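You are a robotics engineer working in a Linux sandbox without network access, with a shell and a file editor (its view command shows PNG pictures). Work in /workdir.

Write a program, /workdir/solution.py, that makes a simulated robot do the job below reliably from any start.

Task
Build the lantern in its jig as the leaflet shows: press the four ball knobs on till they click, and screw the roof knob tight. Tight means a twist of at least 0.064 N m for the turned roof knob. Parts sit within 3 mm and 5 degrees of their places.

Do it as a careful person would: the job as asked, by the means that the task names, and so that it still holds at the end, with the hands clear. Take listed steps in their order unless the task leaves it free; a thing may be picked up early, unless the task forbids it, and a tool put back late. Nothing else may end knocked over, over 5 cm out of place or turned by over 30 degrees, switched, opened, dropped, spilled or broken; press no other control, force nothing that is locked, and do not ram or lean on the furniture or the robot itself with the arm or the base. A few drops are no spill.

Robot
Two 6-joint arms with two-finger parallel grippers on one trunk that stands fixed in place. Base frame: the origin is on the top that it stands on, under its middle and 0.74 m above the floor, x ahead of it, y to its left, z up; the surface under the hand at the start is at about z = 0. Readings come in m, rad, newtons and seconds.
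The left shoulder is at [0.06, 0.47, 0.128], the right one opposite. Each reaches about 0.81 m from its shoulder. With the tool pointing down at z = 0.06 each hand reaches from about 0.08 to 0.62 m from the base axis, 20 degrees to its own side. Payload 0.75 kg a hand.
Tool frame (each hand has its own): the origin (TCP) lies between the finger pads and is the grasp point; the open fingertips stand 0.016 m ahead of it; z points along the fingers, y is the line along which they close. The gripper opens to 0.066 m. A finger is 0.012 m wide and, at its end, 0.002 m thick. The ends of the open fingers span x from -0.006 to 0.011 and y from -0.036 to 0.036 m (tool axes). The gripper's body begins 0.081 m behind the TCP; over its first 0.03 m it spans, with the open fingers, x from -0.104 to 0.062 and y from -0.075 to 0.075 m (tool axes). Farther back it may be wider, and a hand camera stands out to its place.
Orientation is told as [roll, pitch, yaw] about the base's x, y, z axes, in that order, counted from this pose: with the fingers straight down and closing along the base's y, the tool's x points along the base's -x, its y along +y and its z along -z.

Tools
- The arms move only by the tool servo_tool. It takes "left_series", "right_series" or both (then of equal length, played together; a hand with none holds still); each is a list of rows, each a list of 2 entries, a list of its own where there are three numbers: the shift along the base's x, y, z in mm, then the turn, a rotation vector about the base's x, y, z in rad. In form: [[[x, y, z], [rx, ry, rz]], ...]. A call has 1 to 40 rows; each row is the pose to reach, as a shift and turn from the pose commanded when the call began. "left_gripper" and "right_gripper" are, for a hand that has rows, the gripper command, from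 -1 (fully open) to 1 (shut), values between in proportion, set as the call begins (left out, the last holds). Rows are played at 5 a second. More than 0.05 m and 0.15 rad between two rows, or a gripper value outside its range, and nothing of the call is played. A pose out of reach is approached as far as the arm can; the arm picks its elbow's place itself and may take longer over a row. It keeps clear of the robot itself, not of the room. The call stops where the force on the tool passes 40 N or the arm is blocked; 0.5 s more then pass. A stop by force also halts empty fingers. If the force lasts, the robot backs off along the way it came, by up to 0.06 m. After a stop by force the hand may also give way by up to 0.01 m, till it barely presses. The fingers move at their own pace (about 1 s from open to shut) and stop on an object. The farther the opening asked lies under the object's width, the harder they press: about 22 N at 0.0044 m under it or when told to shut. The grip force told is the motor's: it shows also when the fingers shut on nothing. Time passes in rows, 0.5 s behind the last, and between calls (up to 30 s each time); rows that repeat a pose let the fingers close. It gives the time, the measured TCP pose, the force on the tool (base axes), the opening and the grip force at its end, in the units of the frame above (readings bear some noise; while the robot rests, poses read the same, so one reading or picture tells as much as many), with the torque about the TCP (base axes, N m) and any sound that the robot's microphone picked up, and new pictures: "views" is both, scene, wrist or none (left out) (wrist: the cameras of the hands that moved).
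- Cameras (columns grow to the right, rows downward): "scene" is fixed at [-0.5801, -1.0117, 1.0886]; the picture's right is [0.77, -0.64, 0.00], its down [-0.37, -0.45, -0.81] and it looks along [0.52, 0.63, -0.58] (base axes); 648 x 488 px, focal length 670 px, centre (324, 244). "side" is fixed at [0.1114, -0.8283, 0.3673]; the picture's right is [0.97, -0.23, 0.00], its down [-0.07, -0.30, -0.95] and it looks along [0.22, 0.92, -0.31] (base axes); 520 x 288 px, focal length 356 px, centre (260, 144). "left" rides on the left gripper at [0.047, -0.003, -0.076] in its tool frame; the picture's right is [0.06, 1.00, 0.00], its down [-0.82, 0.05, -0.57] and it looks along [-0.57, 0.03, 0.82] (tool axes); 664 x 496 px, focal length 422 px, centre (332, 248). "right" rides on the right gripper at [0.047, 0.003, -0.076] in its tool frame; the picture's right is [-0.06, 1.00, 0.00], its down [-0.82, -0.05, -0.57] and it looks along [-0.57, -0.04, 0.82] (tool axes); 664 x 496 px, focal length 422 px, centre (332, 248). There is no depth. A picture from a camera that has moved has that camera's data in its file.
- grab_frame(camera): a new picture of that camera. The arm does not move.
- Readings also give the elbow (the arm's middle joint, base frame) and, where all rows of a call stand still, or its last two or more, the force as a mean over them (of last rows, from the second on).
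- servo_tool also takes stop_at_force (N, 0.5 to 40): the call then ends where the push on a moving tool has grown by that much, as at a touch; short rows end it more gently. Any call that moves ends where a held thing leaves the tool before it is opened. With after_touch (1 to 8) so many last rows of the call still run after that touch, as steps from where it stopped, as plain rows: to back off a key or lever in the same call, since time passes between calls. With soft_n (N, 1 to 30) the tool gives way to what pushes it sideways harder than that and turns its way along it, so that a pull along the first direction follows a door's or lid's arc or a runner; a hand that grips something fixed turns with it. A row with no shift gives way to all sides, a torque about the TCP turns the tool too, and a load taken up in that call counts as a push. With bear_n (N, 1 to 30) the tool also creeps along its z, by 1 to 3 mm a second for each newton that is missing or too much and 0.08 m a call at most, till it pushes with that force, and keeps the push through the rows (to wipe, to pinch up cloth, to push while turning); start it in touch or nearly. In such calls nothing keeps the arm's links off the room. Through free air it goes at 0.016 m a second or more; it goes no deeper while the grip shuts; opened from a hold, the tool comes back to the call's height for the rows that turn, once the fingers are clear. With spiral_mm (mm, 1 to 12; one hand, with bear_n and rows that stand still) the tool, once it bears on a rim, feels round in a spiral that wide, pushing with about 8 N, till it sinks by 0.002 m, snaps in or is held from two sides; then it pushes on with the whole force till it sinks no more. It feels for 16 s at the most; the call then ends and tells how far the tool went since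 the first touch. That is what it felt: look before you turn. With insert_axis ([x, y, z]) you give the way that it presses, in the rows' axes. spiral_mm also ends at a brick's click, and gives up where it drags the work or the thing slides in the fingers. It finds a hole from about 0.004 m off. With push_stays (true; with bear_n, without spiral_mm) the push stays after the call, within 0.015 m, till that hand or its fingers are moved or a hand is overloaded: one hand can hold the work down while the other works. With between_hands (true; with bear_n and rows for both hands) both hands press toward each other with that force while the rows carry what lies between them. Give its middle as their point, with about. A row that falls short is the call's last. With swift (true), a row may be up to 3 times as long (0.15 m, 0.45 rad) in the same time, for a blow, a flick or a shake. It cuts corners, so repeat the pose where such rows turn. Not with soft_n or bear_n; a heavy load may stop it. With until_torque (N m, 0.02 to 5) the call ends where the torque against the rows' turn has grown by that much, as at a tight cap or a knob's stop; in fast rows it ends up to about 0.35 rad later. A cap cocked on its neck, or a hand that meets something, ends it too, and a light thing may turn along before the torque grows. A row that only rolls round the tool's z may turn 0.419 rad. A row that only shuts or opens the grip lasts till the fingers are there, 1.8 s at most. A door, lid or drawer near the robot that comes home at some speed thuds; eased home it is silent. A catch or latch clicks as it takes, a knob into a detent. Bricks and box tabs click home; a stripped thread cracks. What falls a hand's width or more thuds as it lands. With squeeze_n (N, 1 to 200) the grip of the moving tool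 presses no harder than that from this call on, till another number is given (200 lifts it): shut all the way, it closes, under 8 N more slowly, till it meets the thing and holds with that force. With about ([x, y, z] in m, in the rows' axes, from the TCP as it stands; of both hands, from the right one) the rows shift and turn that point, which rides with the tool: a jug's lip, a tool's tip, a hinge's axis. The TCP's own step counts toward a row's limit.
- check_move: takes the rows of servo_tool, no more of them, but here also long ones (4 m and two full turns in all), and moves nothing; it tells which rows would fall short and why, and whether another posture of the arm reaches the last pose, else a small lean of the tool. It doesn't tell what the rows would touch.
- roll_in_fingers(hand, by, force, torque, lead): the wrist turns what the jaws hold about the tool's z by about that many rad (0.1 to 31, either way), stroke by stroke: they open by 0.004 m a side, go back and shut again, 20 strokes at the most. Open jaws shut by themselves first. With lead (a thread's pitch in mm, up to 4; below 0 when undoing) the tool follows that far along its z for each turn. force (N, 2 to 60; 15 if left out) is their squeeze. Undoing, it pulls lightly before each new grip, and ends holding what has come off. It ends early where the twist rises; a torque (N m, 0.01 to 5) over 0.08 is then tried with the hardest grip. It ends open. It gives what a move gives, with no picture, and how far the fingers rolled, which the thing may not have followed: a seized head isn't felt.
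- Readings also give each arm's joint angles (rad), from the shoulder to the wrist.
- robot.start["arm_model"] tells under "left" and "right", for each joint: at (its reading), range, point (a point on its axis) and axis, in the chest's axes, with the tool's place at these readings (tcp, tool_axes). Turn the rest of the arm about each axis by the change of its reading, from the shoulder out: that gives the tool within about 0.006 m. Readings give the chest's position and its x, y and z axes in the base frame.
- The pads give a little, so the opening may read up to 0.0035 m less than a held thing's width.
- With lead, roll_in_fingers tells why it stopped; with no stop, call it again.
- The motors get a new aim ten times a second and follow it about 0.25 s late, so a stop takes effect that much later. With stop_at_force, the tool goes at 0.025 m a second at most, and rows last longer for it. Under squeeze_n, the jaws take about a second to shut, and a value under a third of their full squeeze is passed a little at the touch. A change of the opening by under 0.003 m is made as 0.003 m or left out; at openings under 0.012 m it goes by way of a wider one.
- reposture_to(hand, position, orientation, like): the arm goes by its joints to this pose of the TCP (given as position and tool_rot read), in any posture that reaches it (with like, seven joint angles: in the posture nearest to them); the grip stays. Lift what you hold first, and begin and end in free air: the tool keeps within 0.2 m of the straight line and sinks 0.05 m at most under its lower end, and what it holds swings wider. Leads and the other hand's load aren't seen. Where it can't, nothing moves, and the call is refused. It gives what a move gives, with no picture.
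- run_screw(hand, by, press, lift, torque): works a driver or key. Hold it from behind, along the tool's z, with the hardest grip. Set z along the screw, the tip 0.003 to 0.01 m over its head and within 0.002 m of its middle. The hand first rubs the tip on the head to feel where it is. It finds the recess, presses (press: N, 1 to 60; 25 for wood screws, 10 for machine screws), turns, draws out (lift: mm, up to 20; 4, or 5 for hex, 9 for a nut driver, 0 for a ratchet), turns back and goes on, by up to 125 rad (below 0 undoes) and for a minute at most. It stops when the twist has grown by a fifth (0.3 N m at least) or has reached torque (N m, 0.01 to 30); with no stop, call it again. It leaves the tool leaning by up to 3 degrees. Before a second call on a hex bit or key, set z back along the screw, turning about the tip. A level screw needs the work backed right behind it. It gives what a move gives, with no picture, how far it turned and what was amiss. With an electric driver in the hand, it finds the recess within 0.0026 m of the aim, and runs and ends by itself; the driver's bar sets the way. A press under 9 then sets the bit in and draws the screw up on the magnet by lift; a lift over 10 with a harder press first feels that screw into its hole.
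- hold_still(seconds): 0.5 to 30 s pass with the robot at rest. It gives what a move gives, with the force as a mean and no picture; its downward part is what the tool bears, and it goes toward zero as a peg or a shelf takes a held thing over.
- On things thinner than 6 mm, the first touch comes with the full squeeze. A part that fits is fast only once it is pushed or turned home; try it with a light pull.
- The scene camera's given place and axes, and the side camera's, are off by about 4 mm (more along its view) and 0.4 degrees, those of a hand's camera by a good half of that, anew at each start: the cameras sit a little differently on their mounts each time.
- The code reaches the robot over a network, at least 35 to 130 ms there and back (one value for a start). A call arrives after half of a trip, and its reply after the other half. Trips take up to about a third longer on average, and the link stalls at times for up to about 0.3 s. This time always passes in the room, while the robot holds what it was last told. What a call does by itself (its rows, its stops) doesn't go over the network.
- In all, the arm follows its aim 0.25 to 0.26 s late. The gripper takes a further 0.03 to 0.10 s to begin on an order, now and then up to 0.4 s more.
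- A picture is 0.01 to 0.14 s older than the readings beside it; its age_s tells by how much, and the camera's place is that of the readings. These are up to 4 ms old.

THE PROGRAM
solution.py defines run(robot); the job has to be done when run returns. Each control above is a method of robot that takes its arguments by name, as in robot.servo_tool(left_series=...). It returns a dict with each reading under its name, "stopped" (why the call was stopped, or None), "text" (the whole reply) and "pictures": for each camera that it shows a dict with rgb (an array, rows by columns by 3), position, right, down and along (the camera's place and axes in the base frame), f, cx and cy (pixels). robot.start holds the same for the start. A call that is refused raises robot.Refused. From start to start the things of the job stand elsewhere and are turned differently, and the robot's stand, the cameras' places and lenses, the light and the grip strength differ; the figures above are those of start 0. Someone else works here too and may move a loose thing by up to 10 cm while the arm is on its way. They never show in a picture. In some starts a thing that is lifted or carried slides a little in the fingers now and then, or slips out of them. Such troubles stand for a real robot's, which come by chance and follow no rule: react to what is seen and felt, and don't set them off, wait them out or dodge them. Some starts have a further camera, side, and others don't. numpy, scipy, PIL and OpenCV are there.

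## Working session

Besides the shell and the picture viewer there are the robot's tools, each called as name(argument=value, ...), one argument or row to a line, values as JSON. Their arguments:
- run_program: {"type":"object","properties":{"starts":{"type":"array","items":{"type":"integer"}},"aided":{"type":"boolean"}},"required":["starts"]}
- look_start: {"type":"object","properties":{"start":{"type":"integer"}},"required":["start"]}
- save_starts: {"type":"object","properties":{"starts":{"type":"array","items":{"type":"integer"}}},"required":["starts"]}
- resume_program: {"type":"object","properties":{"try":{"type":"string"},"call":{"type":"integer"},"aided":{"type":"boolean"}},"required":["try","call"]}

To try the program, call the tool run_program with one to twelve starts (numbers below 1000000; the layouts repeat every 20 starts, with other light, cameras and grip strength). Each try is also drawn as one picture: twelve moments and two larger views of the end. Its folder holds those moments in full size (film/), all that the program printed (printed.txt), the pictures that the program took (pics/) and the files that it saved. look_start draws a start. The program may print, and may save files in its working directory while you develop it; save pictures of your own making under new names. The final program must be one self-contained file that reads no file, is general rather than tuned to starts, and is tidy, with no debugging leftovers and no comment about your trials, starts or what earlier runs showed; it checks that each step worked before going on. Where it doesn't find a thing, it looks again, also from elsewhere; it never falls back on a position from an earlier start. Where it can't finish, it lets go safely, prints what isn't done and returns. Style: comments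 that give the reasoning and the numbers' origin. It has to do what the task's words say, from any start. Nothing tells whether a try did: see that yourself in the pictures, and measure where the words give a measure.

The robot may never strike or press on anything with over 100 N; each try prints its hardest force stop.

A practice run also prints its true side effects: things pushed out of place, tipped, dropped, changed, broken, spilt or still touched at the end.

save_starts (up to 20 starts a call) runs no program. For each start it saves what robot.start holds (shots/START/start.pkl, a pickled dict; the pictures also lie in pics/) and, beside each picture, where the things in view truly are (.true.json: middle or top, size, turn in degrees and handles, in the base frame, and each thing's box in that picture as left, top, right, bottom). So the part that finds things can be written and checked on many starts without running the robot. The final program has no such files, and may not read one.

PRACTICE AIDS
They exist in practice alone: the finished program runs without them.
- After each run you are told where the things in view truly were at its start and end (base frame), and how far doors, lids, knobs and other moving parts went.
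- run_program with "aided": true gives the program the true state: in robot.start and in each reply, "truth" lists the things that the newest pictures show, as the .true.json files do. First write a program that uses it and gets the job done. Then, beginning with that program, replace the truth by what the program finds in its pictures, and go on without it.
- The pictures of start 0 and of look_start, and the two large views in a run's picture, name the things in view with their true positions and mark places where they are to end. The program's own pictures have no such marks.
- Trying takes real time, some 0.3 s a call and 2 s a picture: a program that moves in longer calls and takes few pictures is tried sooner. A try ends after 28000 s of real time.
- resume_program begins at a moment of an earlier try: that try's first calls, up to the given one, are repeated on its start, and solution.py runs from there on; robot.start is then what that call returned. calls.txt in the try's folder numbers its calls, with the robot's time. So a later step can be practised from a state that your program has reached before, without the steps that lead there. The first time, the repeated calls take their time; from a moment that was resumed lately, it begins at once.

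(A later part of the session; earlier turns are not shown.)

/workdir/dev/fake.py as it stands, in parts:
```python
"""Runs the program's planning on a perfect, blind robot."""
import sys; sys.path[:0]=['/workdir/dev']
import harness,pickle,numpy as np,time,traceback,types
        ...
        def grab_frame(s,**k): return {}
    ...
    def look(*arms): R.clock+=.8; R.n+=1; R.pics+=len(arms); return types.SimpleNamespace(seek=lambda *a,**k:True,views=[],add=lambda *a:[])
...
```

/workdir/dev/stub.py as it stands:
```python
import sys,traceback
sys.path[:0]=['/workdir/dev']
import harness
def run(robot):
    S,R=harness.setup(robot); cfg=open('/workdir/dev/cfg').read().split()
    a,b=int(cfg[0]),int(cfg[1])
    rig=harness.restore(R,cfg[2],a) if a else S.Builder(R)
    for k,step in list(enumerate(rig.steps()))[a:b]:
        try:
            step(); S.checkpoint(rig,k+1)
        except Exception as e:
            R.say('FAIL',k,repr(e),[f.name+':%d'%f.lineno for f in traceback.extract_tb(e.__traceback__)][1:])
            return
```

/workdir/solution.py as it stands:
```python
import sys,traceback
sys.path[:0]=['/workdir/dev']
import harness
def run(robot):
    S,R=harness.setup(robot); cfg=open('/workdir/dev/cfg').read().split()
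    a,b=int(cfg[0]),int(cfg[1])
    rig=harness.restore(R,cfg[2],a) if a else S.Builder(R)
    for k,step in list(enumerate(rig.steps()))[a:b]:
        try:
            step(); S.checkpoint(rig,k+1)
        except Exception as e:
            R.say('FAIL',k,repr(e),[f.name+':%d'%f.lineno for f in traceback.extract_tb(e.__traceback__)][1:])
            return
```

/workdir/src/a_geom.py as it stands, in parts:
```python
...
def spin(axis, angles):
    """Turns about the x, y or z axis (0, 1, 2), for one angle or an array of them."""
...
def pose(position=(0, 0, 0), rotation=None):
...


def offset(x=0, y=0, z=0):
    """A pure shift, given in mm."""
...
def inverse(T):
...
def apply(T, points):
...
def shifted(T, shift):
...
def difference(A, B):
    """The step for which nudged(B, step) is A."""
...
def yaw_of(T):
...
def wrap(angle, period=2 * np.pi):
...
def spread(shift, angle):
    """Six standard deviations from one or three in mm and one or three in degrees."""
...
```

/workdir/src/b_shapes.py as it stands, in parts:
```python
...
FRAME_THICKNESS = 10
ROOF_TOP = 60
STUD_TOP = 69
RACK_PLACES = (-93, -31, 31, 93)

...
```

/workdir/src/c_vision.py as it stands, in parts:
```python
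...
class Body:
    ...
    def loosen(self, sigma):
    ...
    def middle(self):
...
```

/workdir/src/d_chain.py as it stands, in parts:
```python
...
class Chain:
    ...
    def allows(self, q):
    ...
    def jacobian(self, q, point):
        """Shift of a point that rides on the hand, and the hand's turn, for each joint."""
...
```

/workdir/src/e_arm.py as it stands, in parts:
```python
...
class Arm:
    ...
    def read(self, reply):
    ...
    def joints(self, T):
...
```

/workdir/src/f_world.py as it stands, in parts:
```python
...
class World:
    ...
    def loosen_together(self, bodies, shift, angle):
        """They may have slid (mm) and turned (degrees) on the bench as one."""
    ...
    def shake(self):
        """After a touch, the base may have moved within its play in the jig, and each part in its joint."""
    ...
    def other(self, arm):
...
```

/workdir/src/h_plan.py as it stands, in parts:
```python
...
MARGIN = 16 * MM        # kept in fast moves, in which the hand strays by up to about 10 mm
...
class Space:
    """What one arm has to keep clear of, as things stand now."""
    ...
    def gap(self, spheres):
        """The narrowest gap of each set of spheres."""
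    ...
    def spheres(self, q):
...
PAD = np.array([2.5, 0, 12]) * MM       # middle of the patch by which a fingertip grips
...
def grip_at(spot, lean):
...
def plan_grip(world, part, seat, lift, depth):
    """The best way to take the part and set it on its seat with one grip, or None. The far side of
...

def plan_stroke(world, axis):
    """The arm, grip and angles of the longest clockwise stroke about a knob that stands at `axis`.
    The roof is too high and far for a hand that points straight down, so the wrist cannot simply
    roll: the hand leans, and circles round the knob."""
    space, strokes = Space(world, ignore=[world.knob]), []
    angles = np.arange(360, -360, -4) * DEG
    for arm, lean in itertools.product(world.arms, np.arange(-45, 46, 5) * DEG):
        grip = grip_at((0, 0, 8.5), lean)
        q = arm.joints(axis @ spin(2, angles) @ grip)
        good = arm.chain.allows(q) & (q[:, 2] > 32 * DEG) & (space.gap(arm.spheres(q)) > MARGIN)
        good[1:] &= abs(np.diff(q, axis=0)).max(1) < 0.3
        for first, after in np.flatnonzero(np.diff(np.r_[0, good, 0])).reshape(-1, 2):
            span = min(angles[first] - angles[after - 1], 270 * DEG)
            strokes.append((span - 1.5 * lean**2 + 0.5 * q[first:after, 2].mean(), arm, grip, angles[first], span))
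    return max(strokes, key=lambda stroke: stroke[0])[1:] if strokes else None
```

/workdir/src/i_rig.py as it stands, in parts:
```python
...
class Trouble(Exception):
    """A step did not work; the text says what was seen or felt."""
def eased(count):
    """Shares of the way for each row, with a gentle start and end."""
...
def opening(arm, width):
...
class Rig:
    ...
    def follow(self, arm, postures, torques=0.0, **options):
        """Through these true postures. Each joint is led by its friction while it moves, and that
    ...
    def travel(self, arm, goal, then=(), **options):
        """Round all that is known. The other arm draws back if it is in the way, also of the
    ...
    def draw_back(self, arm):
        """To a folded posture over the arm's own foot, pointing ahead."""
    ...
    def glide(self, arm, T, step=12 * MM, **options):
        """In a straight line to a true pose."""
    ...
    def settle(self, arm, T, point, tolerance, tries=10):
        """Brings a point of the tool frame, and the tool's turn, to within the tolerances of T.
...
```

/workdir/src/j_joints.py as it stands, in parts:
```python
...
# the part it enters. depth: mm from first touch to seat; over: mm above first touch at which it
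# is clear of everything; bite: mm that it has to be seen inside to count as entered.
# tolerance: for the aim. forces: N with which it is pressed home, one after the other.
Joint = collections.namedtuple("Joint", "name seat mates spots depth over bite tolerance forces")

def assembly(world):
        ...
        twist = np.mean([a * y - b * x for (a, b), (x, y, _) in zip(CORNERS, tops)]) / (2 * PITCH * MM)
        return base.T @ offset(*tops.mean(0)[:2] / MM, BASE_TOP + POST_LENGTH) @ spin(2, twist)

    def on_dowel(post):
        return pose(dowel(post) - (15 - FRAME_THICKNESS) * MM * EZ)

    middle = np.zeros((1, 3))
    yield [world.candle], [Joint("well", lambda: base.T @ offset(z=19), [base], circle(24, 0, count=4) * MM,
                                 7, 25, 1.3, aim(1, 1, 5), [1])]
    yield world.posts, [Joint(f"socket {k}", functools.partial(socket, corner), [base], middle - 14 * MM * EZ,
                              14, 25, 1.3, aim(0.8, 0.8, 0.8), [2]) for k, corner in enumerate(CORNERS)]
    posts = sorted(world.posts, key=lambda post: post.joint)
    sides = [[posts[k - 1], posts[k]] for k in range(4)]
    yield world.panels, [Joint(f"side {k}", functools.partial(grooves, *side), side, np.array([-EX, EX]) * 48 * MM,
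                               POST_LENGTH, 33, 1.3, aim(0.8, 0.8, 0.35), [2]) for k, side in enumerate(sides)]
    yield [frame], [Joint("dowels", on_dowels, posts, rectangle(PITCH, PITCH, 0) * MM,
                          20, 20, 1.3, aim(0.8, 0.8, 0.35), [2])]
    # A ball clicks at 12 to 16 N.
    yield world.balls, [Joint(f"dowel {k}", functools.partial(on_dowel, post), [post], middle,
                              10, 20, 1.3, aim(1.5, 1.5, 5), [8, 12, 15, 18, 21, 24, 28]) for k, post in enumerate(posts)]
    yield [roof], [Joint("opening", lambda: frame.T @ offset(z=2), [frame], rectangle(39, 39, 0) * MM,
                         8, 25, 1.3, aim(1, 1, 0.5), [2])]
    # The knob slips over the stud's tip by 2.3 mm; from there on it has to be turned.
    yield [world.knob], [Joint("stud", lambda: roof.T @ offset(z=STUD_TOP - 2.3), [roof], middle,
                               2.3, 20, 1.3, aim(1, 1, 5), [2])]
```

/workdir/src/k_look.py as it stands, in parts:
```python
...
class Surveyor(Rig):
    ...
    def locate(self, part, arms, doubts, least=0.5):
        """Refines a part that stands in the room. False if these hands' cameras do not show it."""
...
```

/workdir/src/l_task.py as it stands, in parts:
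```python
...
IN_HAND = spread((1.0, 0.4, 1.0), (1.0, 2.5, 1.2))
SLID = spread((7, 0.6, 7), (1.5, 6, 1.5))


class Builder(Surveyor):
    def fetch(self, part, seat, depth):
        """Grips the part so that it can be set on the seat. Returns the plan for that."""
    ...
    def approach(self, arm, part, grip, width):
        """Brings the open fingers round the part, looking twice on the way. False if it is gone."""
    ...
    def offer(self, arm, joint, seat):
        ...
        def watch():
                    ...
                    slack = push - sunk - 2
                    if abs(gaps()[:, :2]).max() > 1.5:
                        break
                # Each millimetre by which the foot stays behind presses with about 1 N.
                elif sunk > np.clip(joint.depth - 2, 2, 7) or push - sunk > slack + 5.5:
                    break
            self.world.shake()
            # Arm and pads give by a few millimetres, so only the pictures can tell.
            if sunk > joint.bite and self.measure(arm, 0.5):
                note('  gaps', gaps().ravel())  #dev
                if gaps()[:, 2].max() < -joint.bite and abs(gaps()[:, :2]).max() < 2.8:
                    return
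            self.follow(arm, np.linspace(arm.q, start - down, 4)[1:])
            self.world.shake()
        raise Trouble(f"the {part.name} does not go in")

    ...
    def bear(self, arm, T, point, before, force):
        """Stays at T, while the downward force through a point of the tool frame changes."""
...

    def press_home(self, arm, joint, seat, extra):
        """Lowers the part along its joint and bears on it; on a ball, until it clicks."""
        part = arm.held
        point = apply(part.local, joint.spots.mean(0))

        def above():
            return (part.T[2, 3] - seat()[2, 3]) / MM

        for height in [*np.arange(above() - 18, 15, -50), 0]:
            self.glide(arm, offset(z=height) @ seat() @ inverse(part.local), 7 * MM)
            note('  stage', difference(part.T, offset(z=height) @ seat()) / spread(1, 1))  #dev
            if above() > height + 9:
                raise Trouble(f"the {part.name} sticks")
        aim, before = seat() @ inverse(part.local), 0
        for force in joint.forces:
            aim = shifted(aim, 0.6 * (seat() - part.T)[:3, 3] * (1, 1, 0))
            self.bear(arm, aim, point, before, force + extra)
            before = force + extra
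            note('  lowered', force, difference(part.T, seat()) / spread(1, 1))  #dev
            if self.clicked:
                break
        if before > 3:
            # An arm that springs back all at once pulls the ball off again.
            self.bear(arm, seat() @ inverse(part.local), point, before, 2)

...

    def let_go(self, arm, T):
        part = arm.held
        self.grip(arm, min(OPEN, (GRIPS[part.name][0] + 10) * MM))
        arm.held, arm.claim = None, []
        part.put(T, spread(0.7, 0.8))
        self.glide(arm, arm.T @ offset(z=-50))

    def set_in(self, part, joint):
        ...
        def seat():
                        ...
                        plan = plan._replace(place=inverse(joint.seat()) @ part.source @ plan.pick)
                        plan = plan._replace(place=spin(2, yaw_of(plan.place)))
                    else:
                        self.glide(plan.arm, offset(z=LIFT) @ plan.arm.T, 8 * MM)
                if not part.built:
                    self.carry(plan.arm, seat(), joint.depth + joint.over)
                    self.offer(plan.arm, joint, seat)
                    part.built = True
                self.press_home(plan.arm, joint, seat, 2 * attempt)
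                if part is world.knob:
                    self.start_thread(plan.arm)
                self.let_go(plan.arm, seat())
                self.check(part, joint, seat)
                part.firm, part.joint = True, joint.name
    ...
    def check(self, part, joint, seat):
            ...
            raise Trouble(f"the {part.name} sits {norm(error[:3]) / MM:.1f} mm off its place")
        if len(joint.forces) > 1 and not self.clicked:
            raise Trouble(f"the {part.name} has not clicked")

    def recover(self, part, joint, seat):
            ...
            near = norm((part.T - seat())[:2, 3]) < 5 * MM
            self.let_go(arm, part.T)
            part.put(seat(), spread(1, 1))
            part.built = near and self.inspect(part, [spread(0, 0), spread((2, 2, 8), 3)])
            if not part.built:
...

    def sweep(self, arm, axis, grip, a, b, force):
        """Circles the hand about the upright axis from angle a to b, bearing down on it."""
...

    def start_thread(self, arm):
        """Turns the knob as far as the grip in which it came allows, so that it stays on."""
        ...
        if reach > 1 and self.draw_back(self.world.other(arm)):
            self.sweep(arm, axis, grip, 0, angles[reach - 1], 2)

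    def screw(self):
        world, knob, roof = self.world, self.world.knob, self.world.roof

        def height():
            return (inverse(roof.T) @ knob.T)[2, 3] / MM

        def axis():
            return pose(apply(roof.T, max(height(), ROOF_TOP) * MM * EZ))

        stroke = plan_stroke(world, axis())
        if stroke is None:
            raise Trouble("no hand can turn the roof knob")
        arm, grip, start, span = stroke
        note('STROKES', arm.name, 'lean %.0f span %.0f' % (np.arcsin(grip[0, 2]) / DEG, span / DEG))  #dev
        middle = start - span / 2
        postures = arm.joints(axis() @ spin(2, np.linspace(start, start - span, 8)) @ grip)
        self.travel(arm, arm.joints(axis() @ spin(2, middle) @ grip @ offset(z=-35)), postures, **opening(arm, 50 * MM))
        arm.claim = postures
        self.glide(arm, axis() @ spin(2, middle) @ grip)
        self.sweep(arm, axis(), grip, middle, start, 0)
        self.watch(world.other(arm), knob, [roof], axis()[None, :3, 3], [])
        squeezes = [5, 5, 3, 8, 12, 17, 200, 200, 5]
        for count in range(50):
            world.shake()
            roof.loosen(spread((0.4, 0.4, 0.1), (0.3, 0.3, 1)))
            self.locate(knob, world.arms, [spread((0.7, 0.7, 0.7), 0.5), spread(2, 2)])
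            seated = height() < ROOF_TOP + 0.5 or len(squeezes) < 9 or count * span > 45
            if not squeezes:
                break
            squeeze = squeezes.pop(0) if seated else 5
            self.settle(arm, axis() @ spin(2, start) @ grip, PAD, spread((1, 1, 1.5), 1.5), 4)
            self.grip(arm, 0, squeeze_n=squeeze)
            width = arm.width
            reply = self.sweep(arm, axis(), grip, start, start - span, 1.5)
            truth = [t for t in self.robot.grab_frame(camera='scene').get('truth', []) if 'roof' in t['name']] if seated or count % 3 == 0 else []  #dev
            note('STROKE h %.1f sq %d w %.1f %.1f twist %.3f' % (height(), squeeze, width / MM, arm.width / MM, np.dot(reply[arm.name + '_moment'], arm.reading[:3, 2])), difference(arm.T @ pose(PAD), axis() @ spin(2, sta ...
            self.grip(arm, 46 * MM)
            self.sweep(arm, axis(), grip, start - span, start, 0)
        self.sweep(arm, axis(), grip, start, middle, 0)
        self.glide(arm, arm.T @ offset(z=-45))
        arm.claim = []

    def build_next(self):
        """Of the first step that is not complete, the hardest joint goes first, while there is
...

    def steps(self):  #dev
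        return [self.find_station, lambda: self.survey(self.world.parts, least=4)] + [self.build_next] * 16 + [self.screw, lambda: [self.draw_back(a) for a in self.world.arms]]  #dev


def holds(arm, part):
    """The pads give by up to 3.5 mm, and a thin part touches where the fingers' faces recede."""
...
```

```bash
cd /workdir; cat dev/ed.py; cat > /tmp/e1.py <<'E'
import sys; sys.path.insert(0,'/workdir/dev')
import re
def sub(f,a,b,new):
    p='/workdir/src/'+f; s=open(p).read(); i=s.index(a); j=s.index(b,i) if b else len(s); open(p,'w').write(s[:i]+new+s[j:])
def rep(f,a,b):
    p='/workdir/src/'+f; s=open(p).read(); assert s.count(a)==1,(a,s.count(a)); open(p,'w').write(s.replace(a,b))
E
cp /tmp/e1.py dev/e.py; cat > /tmp/e2.py <<'E'
import sys; sys.path.insert(0,'/workdir/dev')
from e import *
sub('h_plan.py','def plan_stroke',None,'''def plan_stroke(world, axis):
    """The arm and grip that turn a knob at `axis` farthest, and by what angle to either side.
    The roof is often too high and far for a hand that points straight down, so the wrist cannot
    simply roll: the hand leans, and circles round the knob."""
    space, strokes = Space(world, ignore=[world.knob]), []
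    angles = np.arange(0, 136, 3) * DEG
    for arm, lean in itertools.product(world.arms, np.arange(-45, 46, 5) * DEG):
        x, y, _ = axis[:3, 3] - apply(arm.foot, arm.chain.shoulder)
        grip = spin(2, np.arctan2(y, x)) @ grip_at((0, 0, 8), lean)
        q = arm.joints(axis @ spin(2, np.array([angles, -angles])) @ grip)
        good = arm.chain.allows(q) & (q[..., 2] > 32 * DEG) & (space.gap(arm.spheres(q)) > MARGIN)
        good[:, 1:] &= abs(np.diff(q, axis=1)).max(-1) < 0.3
        reach = np.r_[0, angles][np.argmin(np.r_[good.all(0), False])]
        if reach > 25 * DEG:
            strokes.append((2 * reach - 1.5 * lean**2 + 0.5 * q[0, 0, 2], arm, grip, reach))
    return max(strokes, key=lambda stroke: stroke[0])[1:] if strokes else None
''')
sub('l_task.py','    def press_home','    def let_go','''    def lower(self, arm, joint, seat):
        """Takes the part down its joint and bears on it lightly."""
        part = arm.held

        def above():
            return (part.T[2, 3] - seat()[2, 3]) / MM

        for height in [*np.arange(above() - 18, 15, -50), 0]:
            self.glide(arm, offset(z=height) @ seat() @ inverse(part.local), 7 * MM)
            note('  stage', difference(part.T, offset(z=height) @ seat()) / spread(1, 1))  #dev
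            if above() > height + 9:
                raise Trouble(f"the {part.name} sticks")
        aim = shifted(seat() @ inverse(part.local), 0.6 * (seat() - part.T)[:3, 3] * (1, 1, 0))
        self.bear(arm, aim, apply(part.local, joint.spots.mean(0)), 0, 2)
        note('  lowered', difference(part.T, seat()) / spread(1, 1))  #dev

    def click_on(self, arm, seat):
        """A ball clicks at 12 to 16 N, which is about where it slides between the pads. So the
        fingertips take it anew just short of its middle, where it would have to wedge them apart."""
        ball = arm.held
        self.grip(arm, 30 * MM)
        held = shifted(ball.local, np.array([3, 0, 17.5]) * MM - apply(ball.local, ball.shape.spheres[0][1] * EZ))
        resting = offset(z=1.3) @ seat() @ inverse(held)
        self.glide(arm, resting)
        self.settle(arm, resting, PAD, spread(0.7, 2), 6)
        ball.put(held, IN_HAND, arm, pose(PAD))
        self.grip(arm, 0)
        note('  tips %.1f' % (arm.width / MM), difference(ball.T, seat()) / spread(1, 1))  #dev
        aim, before = resting, 0
        for force in 7, 13, 17, 21, 25:
            # Lower than this, the fingertips would soon press on the frame instead.
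            if self.clicked or not holds(arm, ball) or ball.T[2, 3] < seat()[2, 3] - 5 * MM:
                break
            aim = shifted(aim, 0.6 * (seat() - ball.T)[:3, 3] * (1, 1, 0))
            self.bear(arm, aim, held[:3, 3], before, force)
            before = force
            note('  pressed', force, 'w %.1f' % (arm.width / MM), difference(ball.T, seat()) / spread(1, 1))  #dev
        # An arm that springs back all at once, or too far, pulls the ball off again.
        self.bear(arm, shifted(resting, (arm.T - resting)[2, 3] * EZ), held[:3, 3], before, 2)

    @property
    def clicked(self):
        return self.sounds.rfind("snap") > self.sounds.rfind("pop")

''')
rep('l_task.py','''                self.press_home(plan.arm, joint, seat, 2 * attempt)
''','''                self.lower(plan.arm, joint, seat)
                if part in world.balls:
                    self.click_on(plan.arm, seat)
''')
rep('l_task.py','if len(joint.forces) > 1 and not self.clicked','if part in self.world.balls and not self.clicked')
sub('l_task.py','    def sweep','    def start_thread','''    def sweep(self, arm, axis, grip, end, force=0.0):
        """Circles the hand about the upright axis to that angle, bearing down on it."""
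        start = yaw_of(inverse(axis) @ arm.T @ inverse(grip))
        angles = start + (end - start) * eased(3 + int(abs(end - start) / 0.135))
        postures = arm.joints(axis @ spin(2, angles) @ grip)
        return self.follow(arm, postures, np.array([-force * arm.chain.jacobian(q, axis[:3, 3])[2] for q in postures]))

''')
rep('l_task.py','self.sweep(arm, axis, grip, 0, angles[reach - 1], 2)','self.sweep(arm, axis, grip, angles[reach - 1], 2)')
sub('l_task.py','    def screw','    def build_next','''    def screw(self):
        """Runs the knob down with a grip so light that it slips on a knob that is home. Then come
        short firm strokes, with the fingers closing along the way in which the arm is softest."""
        world, knob, roof = self.world, self.world.knob, self.world.roof

        def to_go():
            return (inverse(roof.T) @ knob.T)[2, 3] / MM - KNOB_HOME

        def axis():
            return pose(apply(roof.T, (KNOB_HOME + max(to_go(), 0)) * MM * EZ))

        def take(angle, squeeze):
            self.sweep(arm, axis(), grip, angle)
            world.shake()
            roof.loosen(spread((0.4, 0.4, 0.1), (0.3, 0.3, 1)))
            if not self.locate(knob, world.arms, [spread(0.7, 0.5), spread(2, 2)]):
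                raise Trouble("the roof knob is not seen on its stud")
            self.settle(arm, axis() @ spin(2, angle) @ grip, PAD, spread((1, 1, 1.5), 1.5), 4)
            self.grip(arm, 0, squeeze_n=squeeze)

        def twist_at(angle, force=1.5):
            reply = self.sweep(arm, axis(), grip, angle, force)
            truth = self.robot.grab_frame(camera='scene').get('truth', []) if 'truth' in self.robot.start and to_go() < 0.5 else []  #dev
            note('STROKE h %.2f to %.0f w %.1f twist %.3f' % (to_go(), angle / DEG, arm.width / MM, np.dot(reply[arm.name + '_moment'], arm.reading[:3, 2]) / arm.reading[2, 2]), reply[arm.name + '_moment'], difference(arm.T @ pose(PAD), axis() @ spin(2, angle) @ grip @ pose(PAD)) / spread(1, 1), [t['yaw'] for t in truth if 'roof' in t['name'] or 'frame' in t['name']])  #dev
            self.grip(arm, 46 * MM, squeeze_n=200)
            return np.dot(reply[arm.name + "_moment"], arm.reading[:3, 2]) / arm.reading[2, 2]

        stroke = plan_stroke(world, axis())
        if stroke is None:
            raise Trouble("no hand can turn the roof knob")
        arm, grip, reach = stroke
        note('STROKES', arm.name, 'lean %.0f reach %.0f' % (np.arccos(-grip[2, 2]) / DEG, reach / DEG))  #dev
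        postures = arm.joints(axis() @ spin(2, np.linspace(-reach, reach, 8)) @ grip)
        self.travel(arm, arm.joints(axis() @ grip @ offset(z=-35)), postures, **opening(arm, 50 * MM))
        arm.claim = postures
        self.glide(arm, axis() @ grip)
        idle = twist_at(-SHORT_STROKE, 0)
        self.sweep(arm, axis(), grip, reach)
        self.watch(world.other(arm), knob, [roof], axis()[None, :3, 3], [])
        # Twice as many strokes as the thread should take.
        for _ in range(2 + int(2 * np.pi * (STUD_TOP - KNOB_HOME) / THREAD / reach)):
            take(reach, 5)
            end = reach - 2 * np.pi * max(to_go() / THREAD - 0.1, 0.02)
            twist_at(max(end, -reach))
            if end > -reach:
                break
        twists = []
        while len(twists) < 2 or min(twists[-2:]) < TIGHT:
            if len(twists) == 9:
                note('NOT TIGHT'); break  #dev
                raise Trouble("the roof knob does not get tight")
            take(SHORT_STROKE, 17)
            twists.append(twist_at(-SHORT_STROKE) - idle)
        self.sweep(arm, axis(), grip, 0)
        self.glide(arm, arm.T @ offset(z=-50))
        arm.claim = []

    def square_up(self):
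        """Tightening turns the lantern within its play in the jig, which takes the posts up to 3 mm
        from their places. It is turned back by the roof's neck, so that the thread feels nothing."""
        world, roof = self.world, self.world.roof

        def twist():
            world.shake()
            world.loosen_together([part for part in world.parts if part.built], 0, 0.7)
            roof.loosen(spread((0.4, 0.4, 0.1), (0.3, 0.3, 1)))
            self.look(*world.arms)
            note('TWIST', np.array([wrap(yaw_of(inverse(world.jig.T) @ p.T), np.pi / 2) / DEG for p in (world.base, world.frame, roof)]), (inverse(world.jig.T) @ world.frame.T)[:2, 3] / MM, [t['yaw'] for t in self.robot.grab_frame(camera='scene').get('truth', []) if 'roof' in t['name'] or 'frame' in t['name']])  #dev
            return wrap(yaw_of(inverse(world.jig.T) @ world.frame.T), np.pi / 2)

        if twist() > -1 * DEG:
            if False:  #dev
             return
        plan = plan_grip(world, roof, roof.T, 0, 0)
        if plan is None or not self.approach(plan.arm, roof, plan.pick @ plan.grip, 50 * MM):
            raise Trouble("no hand gets at the roof to turn the lantern straight")
        arm, grip = plan.arm, plan.pick @ plan.grip
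        self.watch(world.other(arm), world.frame, [world.jig], world.frame.middle[None], [])
        axis = pose(np.r_[world.jig.T[:2, 3], roof.T[2, 3]])
        axis = axis @ spin(2, yaw_of(roof.T) - wrap(yaw_of(inverse(world.jig.T) @ roof.T), np.pi / 2))
        self.grip(arm, 0)
        # The roof has about 1.5 degrees of play in the frame.
        for angle in np.arange(2, 7) * DEG:
            self.sweep(arm, axis, grip, angle)
            if twist() > 0.3 * DEG:
                break
        self.sweep(arm, axis, grip, 0)
        self.grip(arm, 50 * MM)
        self.glide(arm, arm.T @ offset(z=-60))
        twist()

''')
rep('l_task.py','[self.screw, lambda','[self.screw, self.square_up, lambda')
rep('l_task.py','''SLID = spread((7, 0.6, 7), (1.5, 6, 1.5))
''','''SLID = spread((7, 0.6, 7), (1.5, 6, 1.5))

TIGHT = 0.064               # N m
SHORT_STROKE = 20 * DEG     # to either side; on a longer one, slipping fingers wander off the knob
''')
rep('b_shapes.py','''ROOF_TOP = 60
STUD_TOP = 69
''','''STUD_TOP = 69           # over the roof's underside
KNOB_HOME = 60.6        # likewise
THREAD = 1.0            # pitch
''')
s=open('/workdir/src/j_joints.py').read()
s=s.replace(", [1])",")").replace(", [2])",")").replace(", [8, 12, 15, 18, 21, 24, 28])",")").replace("    # A ball clicks at 12 to 16 N.\n","").replace(" forces: N with which it is pressed home, one after the other.","").replace(" bite tolerance forces"," tolerance").replace(", 1.3, aim",", aim").replace("; bite: mm that it has to be seen inside to count as entered.\n# tolerance",". tolerance")
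open('/workdir/src/j_joints.py','w').write(s)
s=open('/workdir/src/l_task.py').read().replace('joint.bite','BITE').replace("TIGHT = 0.064 ","BITE = 1.3                  # mm that a part has to be seen inside its joint to count as entered\nTIGHT = 0.064 ")
open('/workdir/src/l_task.py','w').write(s)
rep('l_task.py','''            self.let_go(arm, part.T)
''','''            self.let_go(arm, part.T)
            self.draw_back(arm)
''')
E
python3 /tmp/e2.py; grep -n "ROOF_TOP\|forces" src/*.py; sed -n 1,12p src/j_joints.py; cat dev/fake.py | head -60
```

```text
def edit(p,*pairs):
    p='/workdir/src/'+p; s=open(p).read()
    for a,b in zip(pairs[::2],pairs[1::2]):
        assert s.count(a)==1,(p,a,s.count(a)); s=s.replace(a,b)
    open(p,'w').write(s)
def between(p,a,b,new):
    p='/workdir/src/'+p; s=open(p).read(); i=s.index(a); j=s.index(b,i+1) if b else len(s)
    open(p,'w').write(s[:i]+new+s[j:])
src/l_task.py:159:        forces = np.linspace(before, force, 3 + int(abs(force - before) / 3))[1:]
src/l_task.py:160:        self.follow(arm, np.tile(q, (len(forces), 1)), -np.outer(forces, arm.chain.jacobian(q, apply(T, point))[2]))


# ---------------------------------------------------------------- the lantern

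# seat(): the pose of the part that goes there, from its mates as they stand now. spots: where on
# the part it enters. depth: mm from first touch to seat; over: mm above first touch at which it
# is clear of everything. tolerance: for the aim.
Joint = collections.namedtuple("Joint", "name seat mates spots depth over tolerance")


def assembly(world):
    """The leaflet's steps 2 to 8, each as its parts and their joints. Step 1, the base, is in the jig."""
"""Runs the program's planning on a perfect, blind robot."""
import sys; sys.path[:0]=['/workdir/dev']
import harness,pickle,numpy as np,time,traceback,types
from lib import BB,truth_of
def fake(s,verbose=False,prepare=None):
    S=harness.load(); st=pickle.load(open(f'/workdir/shots/{s}/start.pkl','rb'))
    class Robot:
        start=st; clock=0; n=0; pics=0
        class Refused(Exception): pass
        def grab_frame(s,**k): return {}
        def servo_tool(s,**k):
            r=dict(st,stopped=None,heard='snap'); s.n+=1
            for a in W.arms:
                rows=k.get(a.name+'_series'); T=a.reading; w=a.width
                if rows:
                    X=np.array([[0]*6]+[x+y for x,y in rows]); assert len(rows)<=40
                    assert S.norm(np.diff(X[:,:3],axis=0)).max()<50
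                    T=S.nudged(a.command,np.r_[X[-1,:3]*1e-3,X[-1,3:]]); n=len(rows)
                    if a.name+'_gripper' in k:
                        w=.033*(1-k[a.name+'_gripper'])
                        if w<1e-3: w=S.GRIPS[min((p for p in W.parts if p.found and p.name in S.GRIPS),key=lambda p:(S.norm(S.moved(p.T,p.shape.filling)[:,:3]-S.apply(a.T,S.PAD))).min()).name][0]*1e-3-5e-4
                r[a.name+'_position']=T[:3,3]; r[a.name+'_tool_rot']=S.Rotation.from_matrix(T[:3,:3]@S.DOWN.T).as_euler('xyz'); r[a.name+'_grip_width']=w
            s.clock+=.2*n+.6; return r
    R=Robot(); rig=S.Builder(R); W=rig.world; S.STIFFNESS=S.STIFFNESS*1e3
    for a in W.arms: a.sag*=0; a.command=a.reading; a.learn_lag=lambda s:None
    log=[]; S.note=lambda *a:(log.append(a),verbose and print('%d/%.0f'%(R.n,R.clock),*a)); S.told=lambda *a:None
    for b in W.landmarks+[W.leaflet]: b.pivot=S.offset(*BB[s])@b.pivot
    try: W.leaflet.pivot=pickle.load(open('/workdir/dev/leaflets.pkl','rb'))[s]
    except Exception: W.leaflet.pivot=S.offset(50)@W.leaflet.pivot
    for n,xy in truth_of(s):
        p=next((p for p in W.parts if p.name==n and not p.found),None)
        if p: p.put(S.pose(np.r_[xy,0]),S.STANDING); p.found=True
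    for i,p in enumerate(p for p in W.parts if not p.found): p.put(S.offset(BB[s][0]-150,BB[s][1]+60+45*i),S.STANDING); p.found=True
    def look(*arms): R.clock+=.8; R.n+=1; R.pics+=len(arms); return types.SimpleNamespace(seek=lambda *a,**k:True,views=[],add=lambda *a:[])
    rig.look=look
    C=W.clutter; y=C.cells[...,1]*1e3-BB[s][1]; C.levels[:]=np.where(C.cells[...,0]>.19,np.where(y<-530,9,np.where(y<-480,3,0)),0)
    if prepare: prepare(S,rig)
    t=time.time()
    try:
        for step in list(rig.steps())[2:]: step()
        out='ok'
    except Exception as e: out='FAIL %r %s'%(e,[f.name+':%d'%f.lineno for f in traceback.extract_tb(e.__traceback__)][1:])
    print(s,BB[s],'sim %.0f calls %d pics %d cpu %.0f'%(R.clock,R.n,R.pics,time.time()-t),' '.join(a[1][:3]+':'+a[2][0]+a[3].replace('lean ','').replace(' cost ','/') for a in log if a[0]=='FETCH'),[a[1:] for a in log if a[0] in('STROKES','MISHAP')][:3],out)
    return S,rig
if __name__=='__main__':
    for s in sys.argv[1:]: fake(int(s.strip('v')),s.endswith('v'))
```

```bash
cd /workdir; export OMP_NUM_THREADS=1 OPENBLAS_NUM_THREADS=1; (python3 dev/fake.py 0 3 6 > /tmp/f1 2>&1 &  python3 dev/fake.py 4 5 > /tmp/f2 2>&1; wait); cat /tmp/f1 /tmp/f2 | cut -c1-700
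```

```text
0 (320, 10) sim 1686 calls 731 pics 278 cpu 54 can:l15/0.5 pos:r40/1.1 pos:l25/0.6 pos:l20/0.4 pos:l10/0.2 pan:l60/6.4 pan:l40/1.6 pan:l-30/1.2 pan:l-30/0.9 fra:r-20/0.6 bal:r40/1.8 bal:r30/1.3 bal:r-25/0.9 bal:r15/0.8 roo:r35/0.8 roo:l30/1.0 [('left', 'lean 35 reach 75')] ok
3 (320, 60) sim 1585 calls 648 pics 242 cpu 49 can:l10/0.2 pos:l-25/0.7 pos:l15/0.4 pos:l15/0.3 pos:l10/0.2 pan:l45/2.6 pan:l-35/1.1 pan:l-20/0.7 pan:l-25/0.6 fra:l25/0.7 bal:r30/1.2 bal:l25/1.2 bal:r20/0.9 bal:l5/0.5 roo:r-40/1.2 roo:l20/0.9 [('left', 'lean 0 reach 135')] ok
6 (270, 110) sim 1576 calls 632 pics 242 cpu 51 can:l-5/0.1 pos:l15/0.3 pos:l10/0.2 pos:l5/0.2 pos:l5/0.1 pan:l-30/1.1 pan:l-20/0.6 pan:l-15/0.5 pan:l15/0.4 fra:l15/0.3 bal:r35/1.4 bal:r25/1.1 bal:l-20/0.9 bal:l20/0.9 roo:r-45/1.5 roo:l-15/0.7 [('left', 'lean 10 reach 135')] ok
4 (320, -40) sim 1630 calls 700 pics 266 cpu 52 can:l20/0.5 pos:r35/0.8 pos:l-25/0.7 pos:r30/0.6 pos:l15/0.4 pan:r50/3.0 pan:l50/2.5 pan:l45/2.2 pan:l-35/1.3 fra:r-15/0.4 bal:r-30/1.4 bal:r-25/0.9 bal:r-20/0.8 bal:r10/0.5 roo:r25/0.6 roo:r25/1.0 [('right', 'lean 25 reach 87')] ok
5 (270, -40) sim 1608 calls 652 pics 242 cpu 51 can:r-10/0.2 pos:r30/0.6 pos:r25/0.5 pos:l20/0.4 pos:l15/0.3 pan:r50/2.4 pan:l40/1.9 pan:l40/1.8 pan:l-30/1.2 fra:r10/0.4 bal:r-30/1.2 bal:r20/0.8 bal:r-15/0.7 bal:r5/0.5 roo:r20/0.4 roo:r20/0.8 [('right', 'lean 5 reach 135')] ok
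```

```bash
cd /workdir; echo "0 21" > dev/cfg; cp dev/stub.py solution.py; rm -rf bak/src018; cp -r src bak/src018; df -h /workdir | tail -1; du -sh runs
```

```text
/dev/vda        252G  5.9G   76G   8% /
3.6G	runs
```

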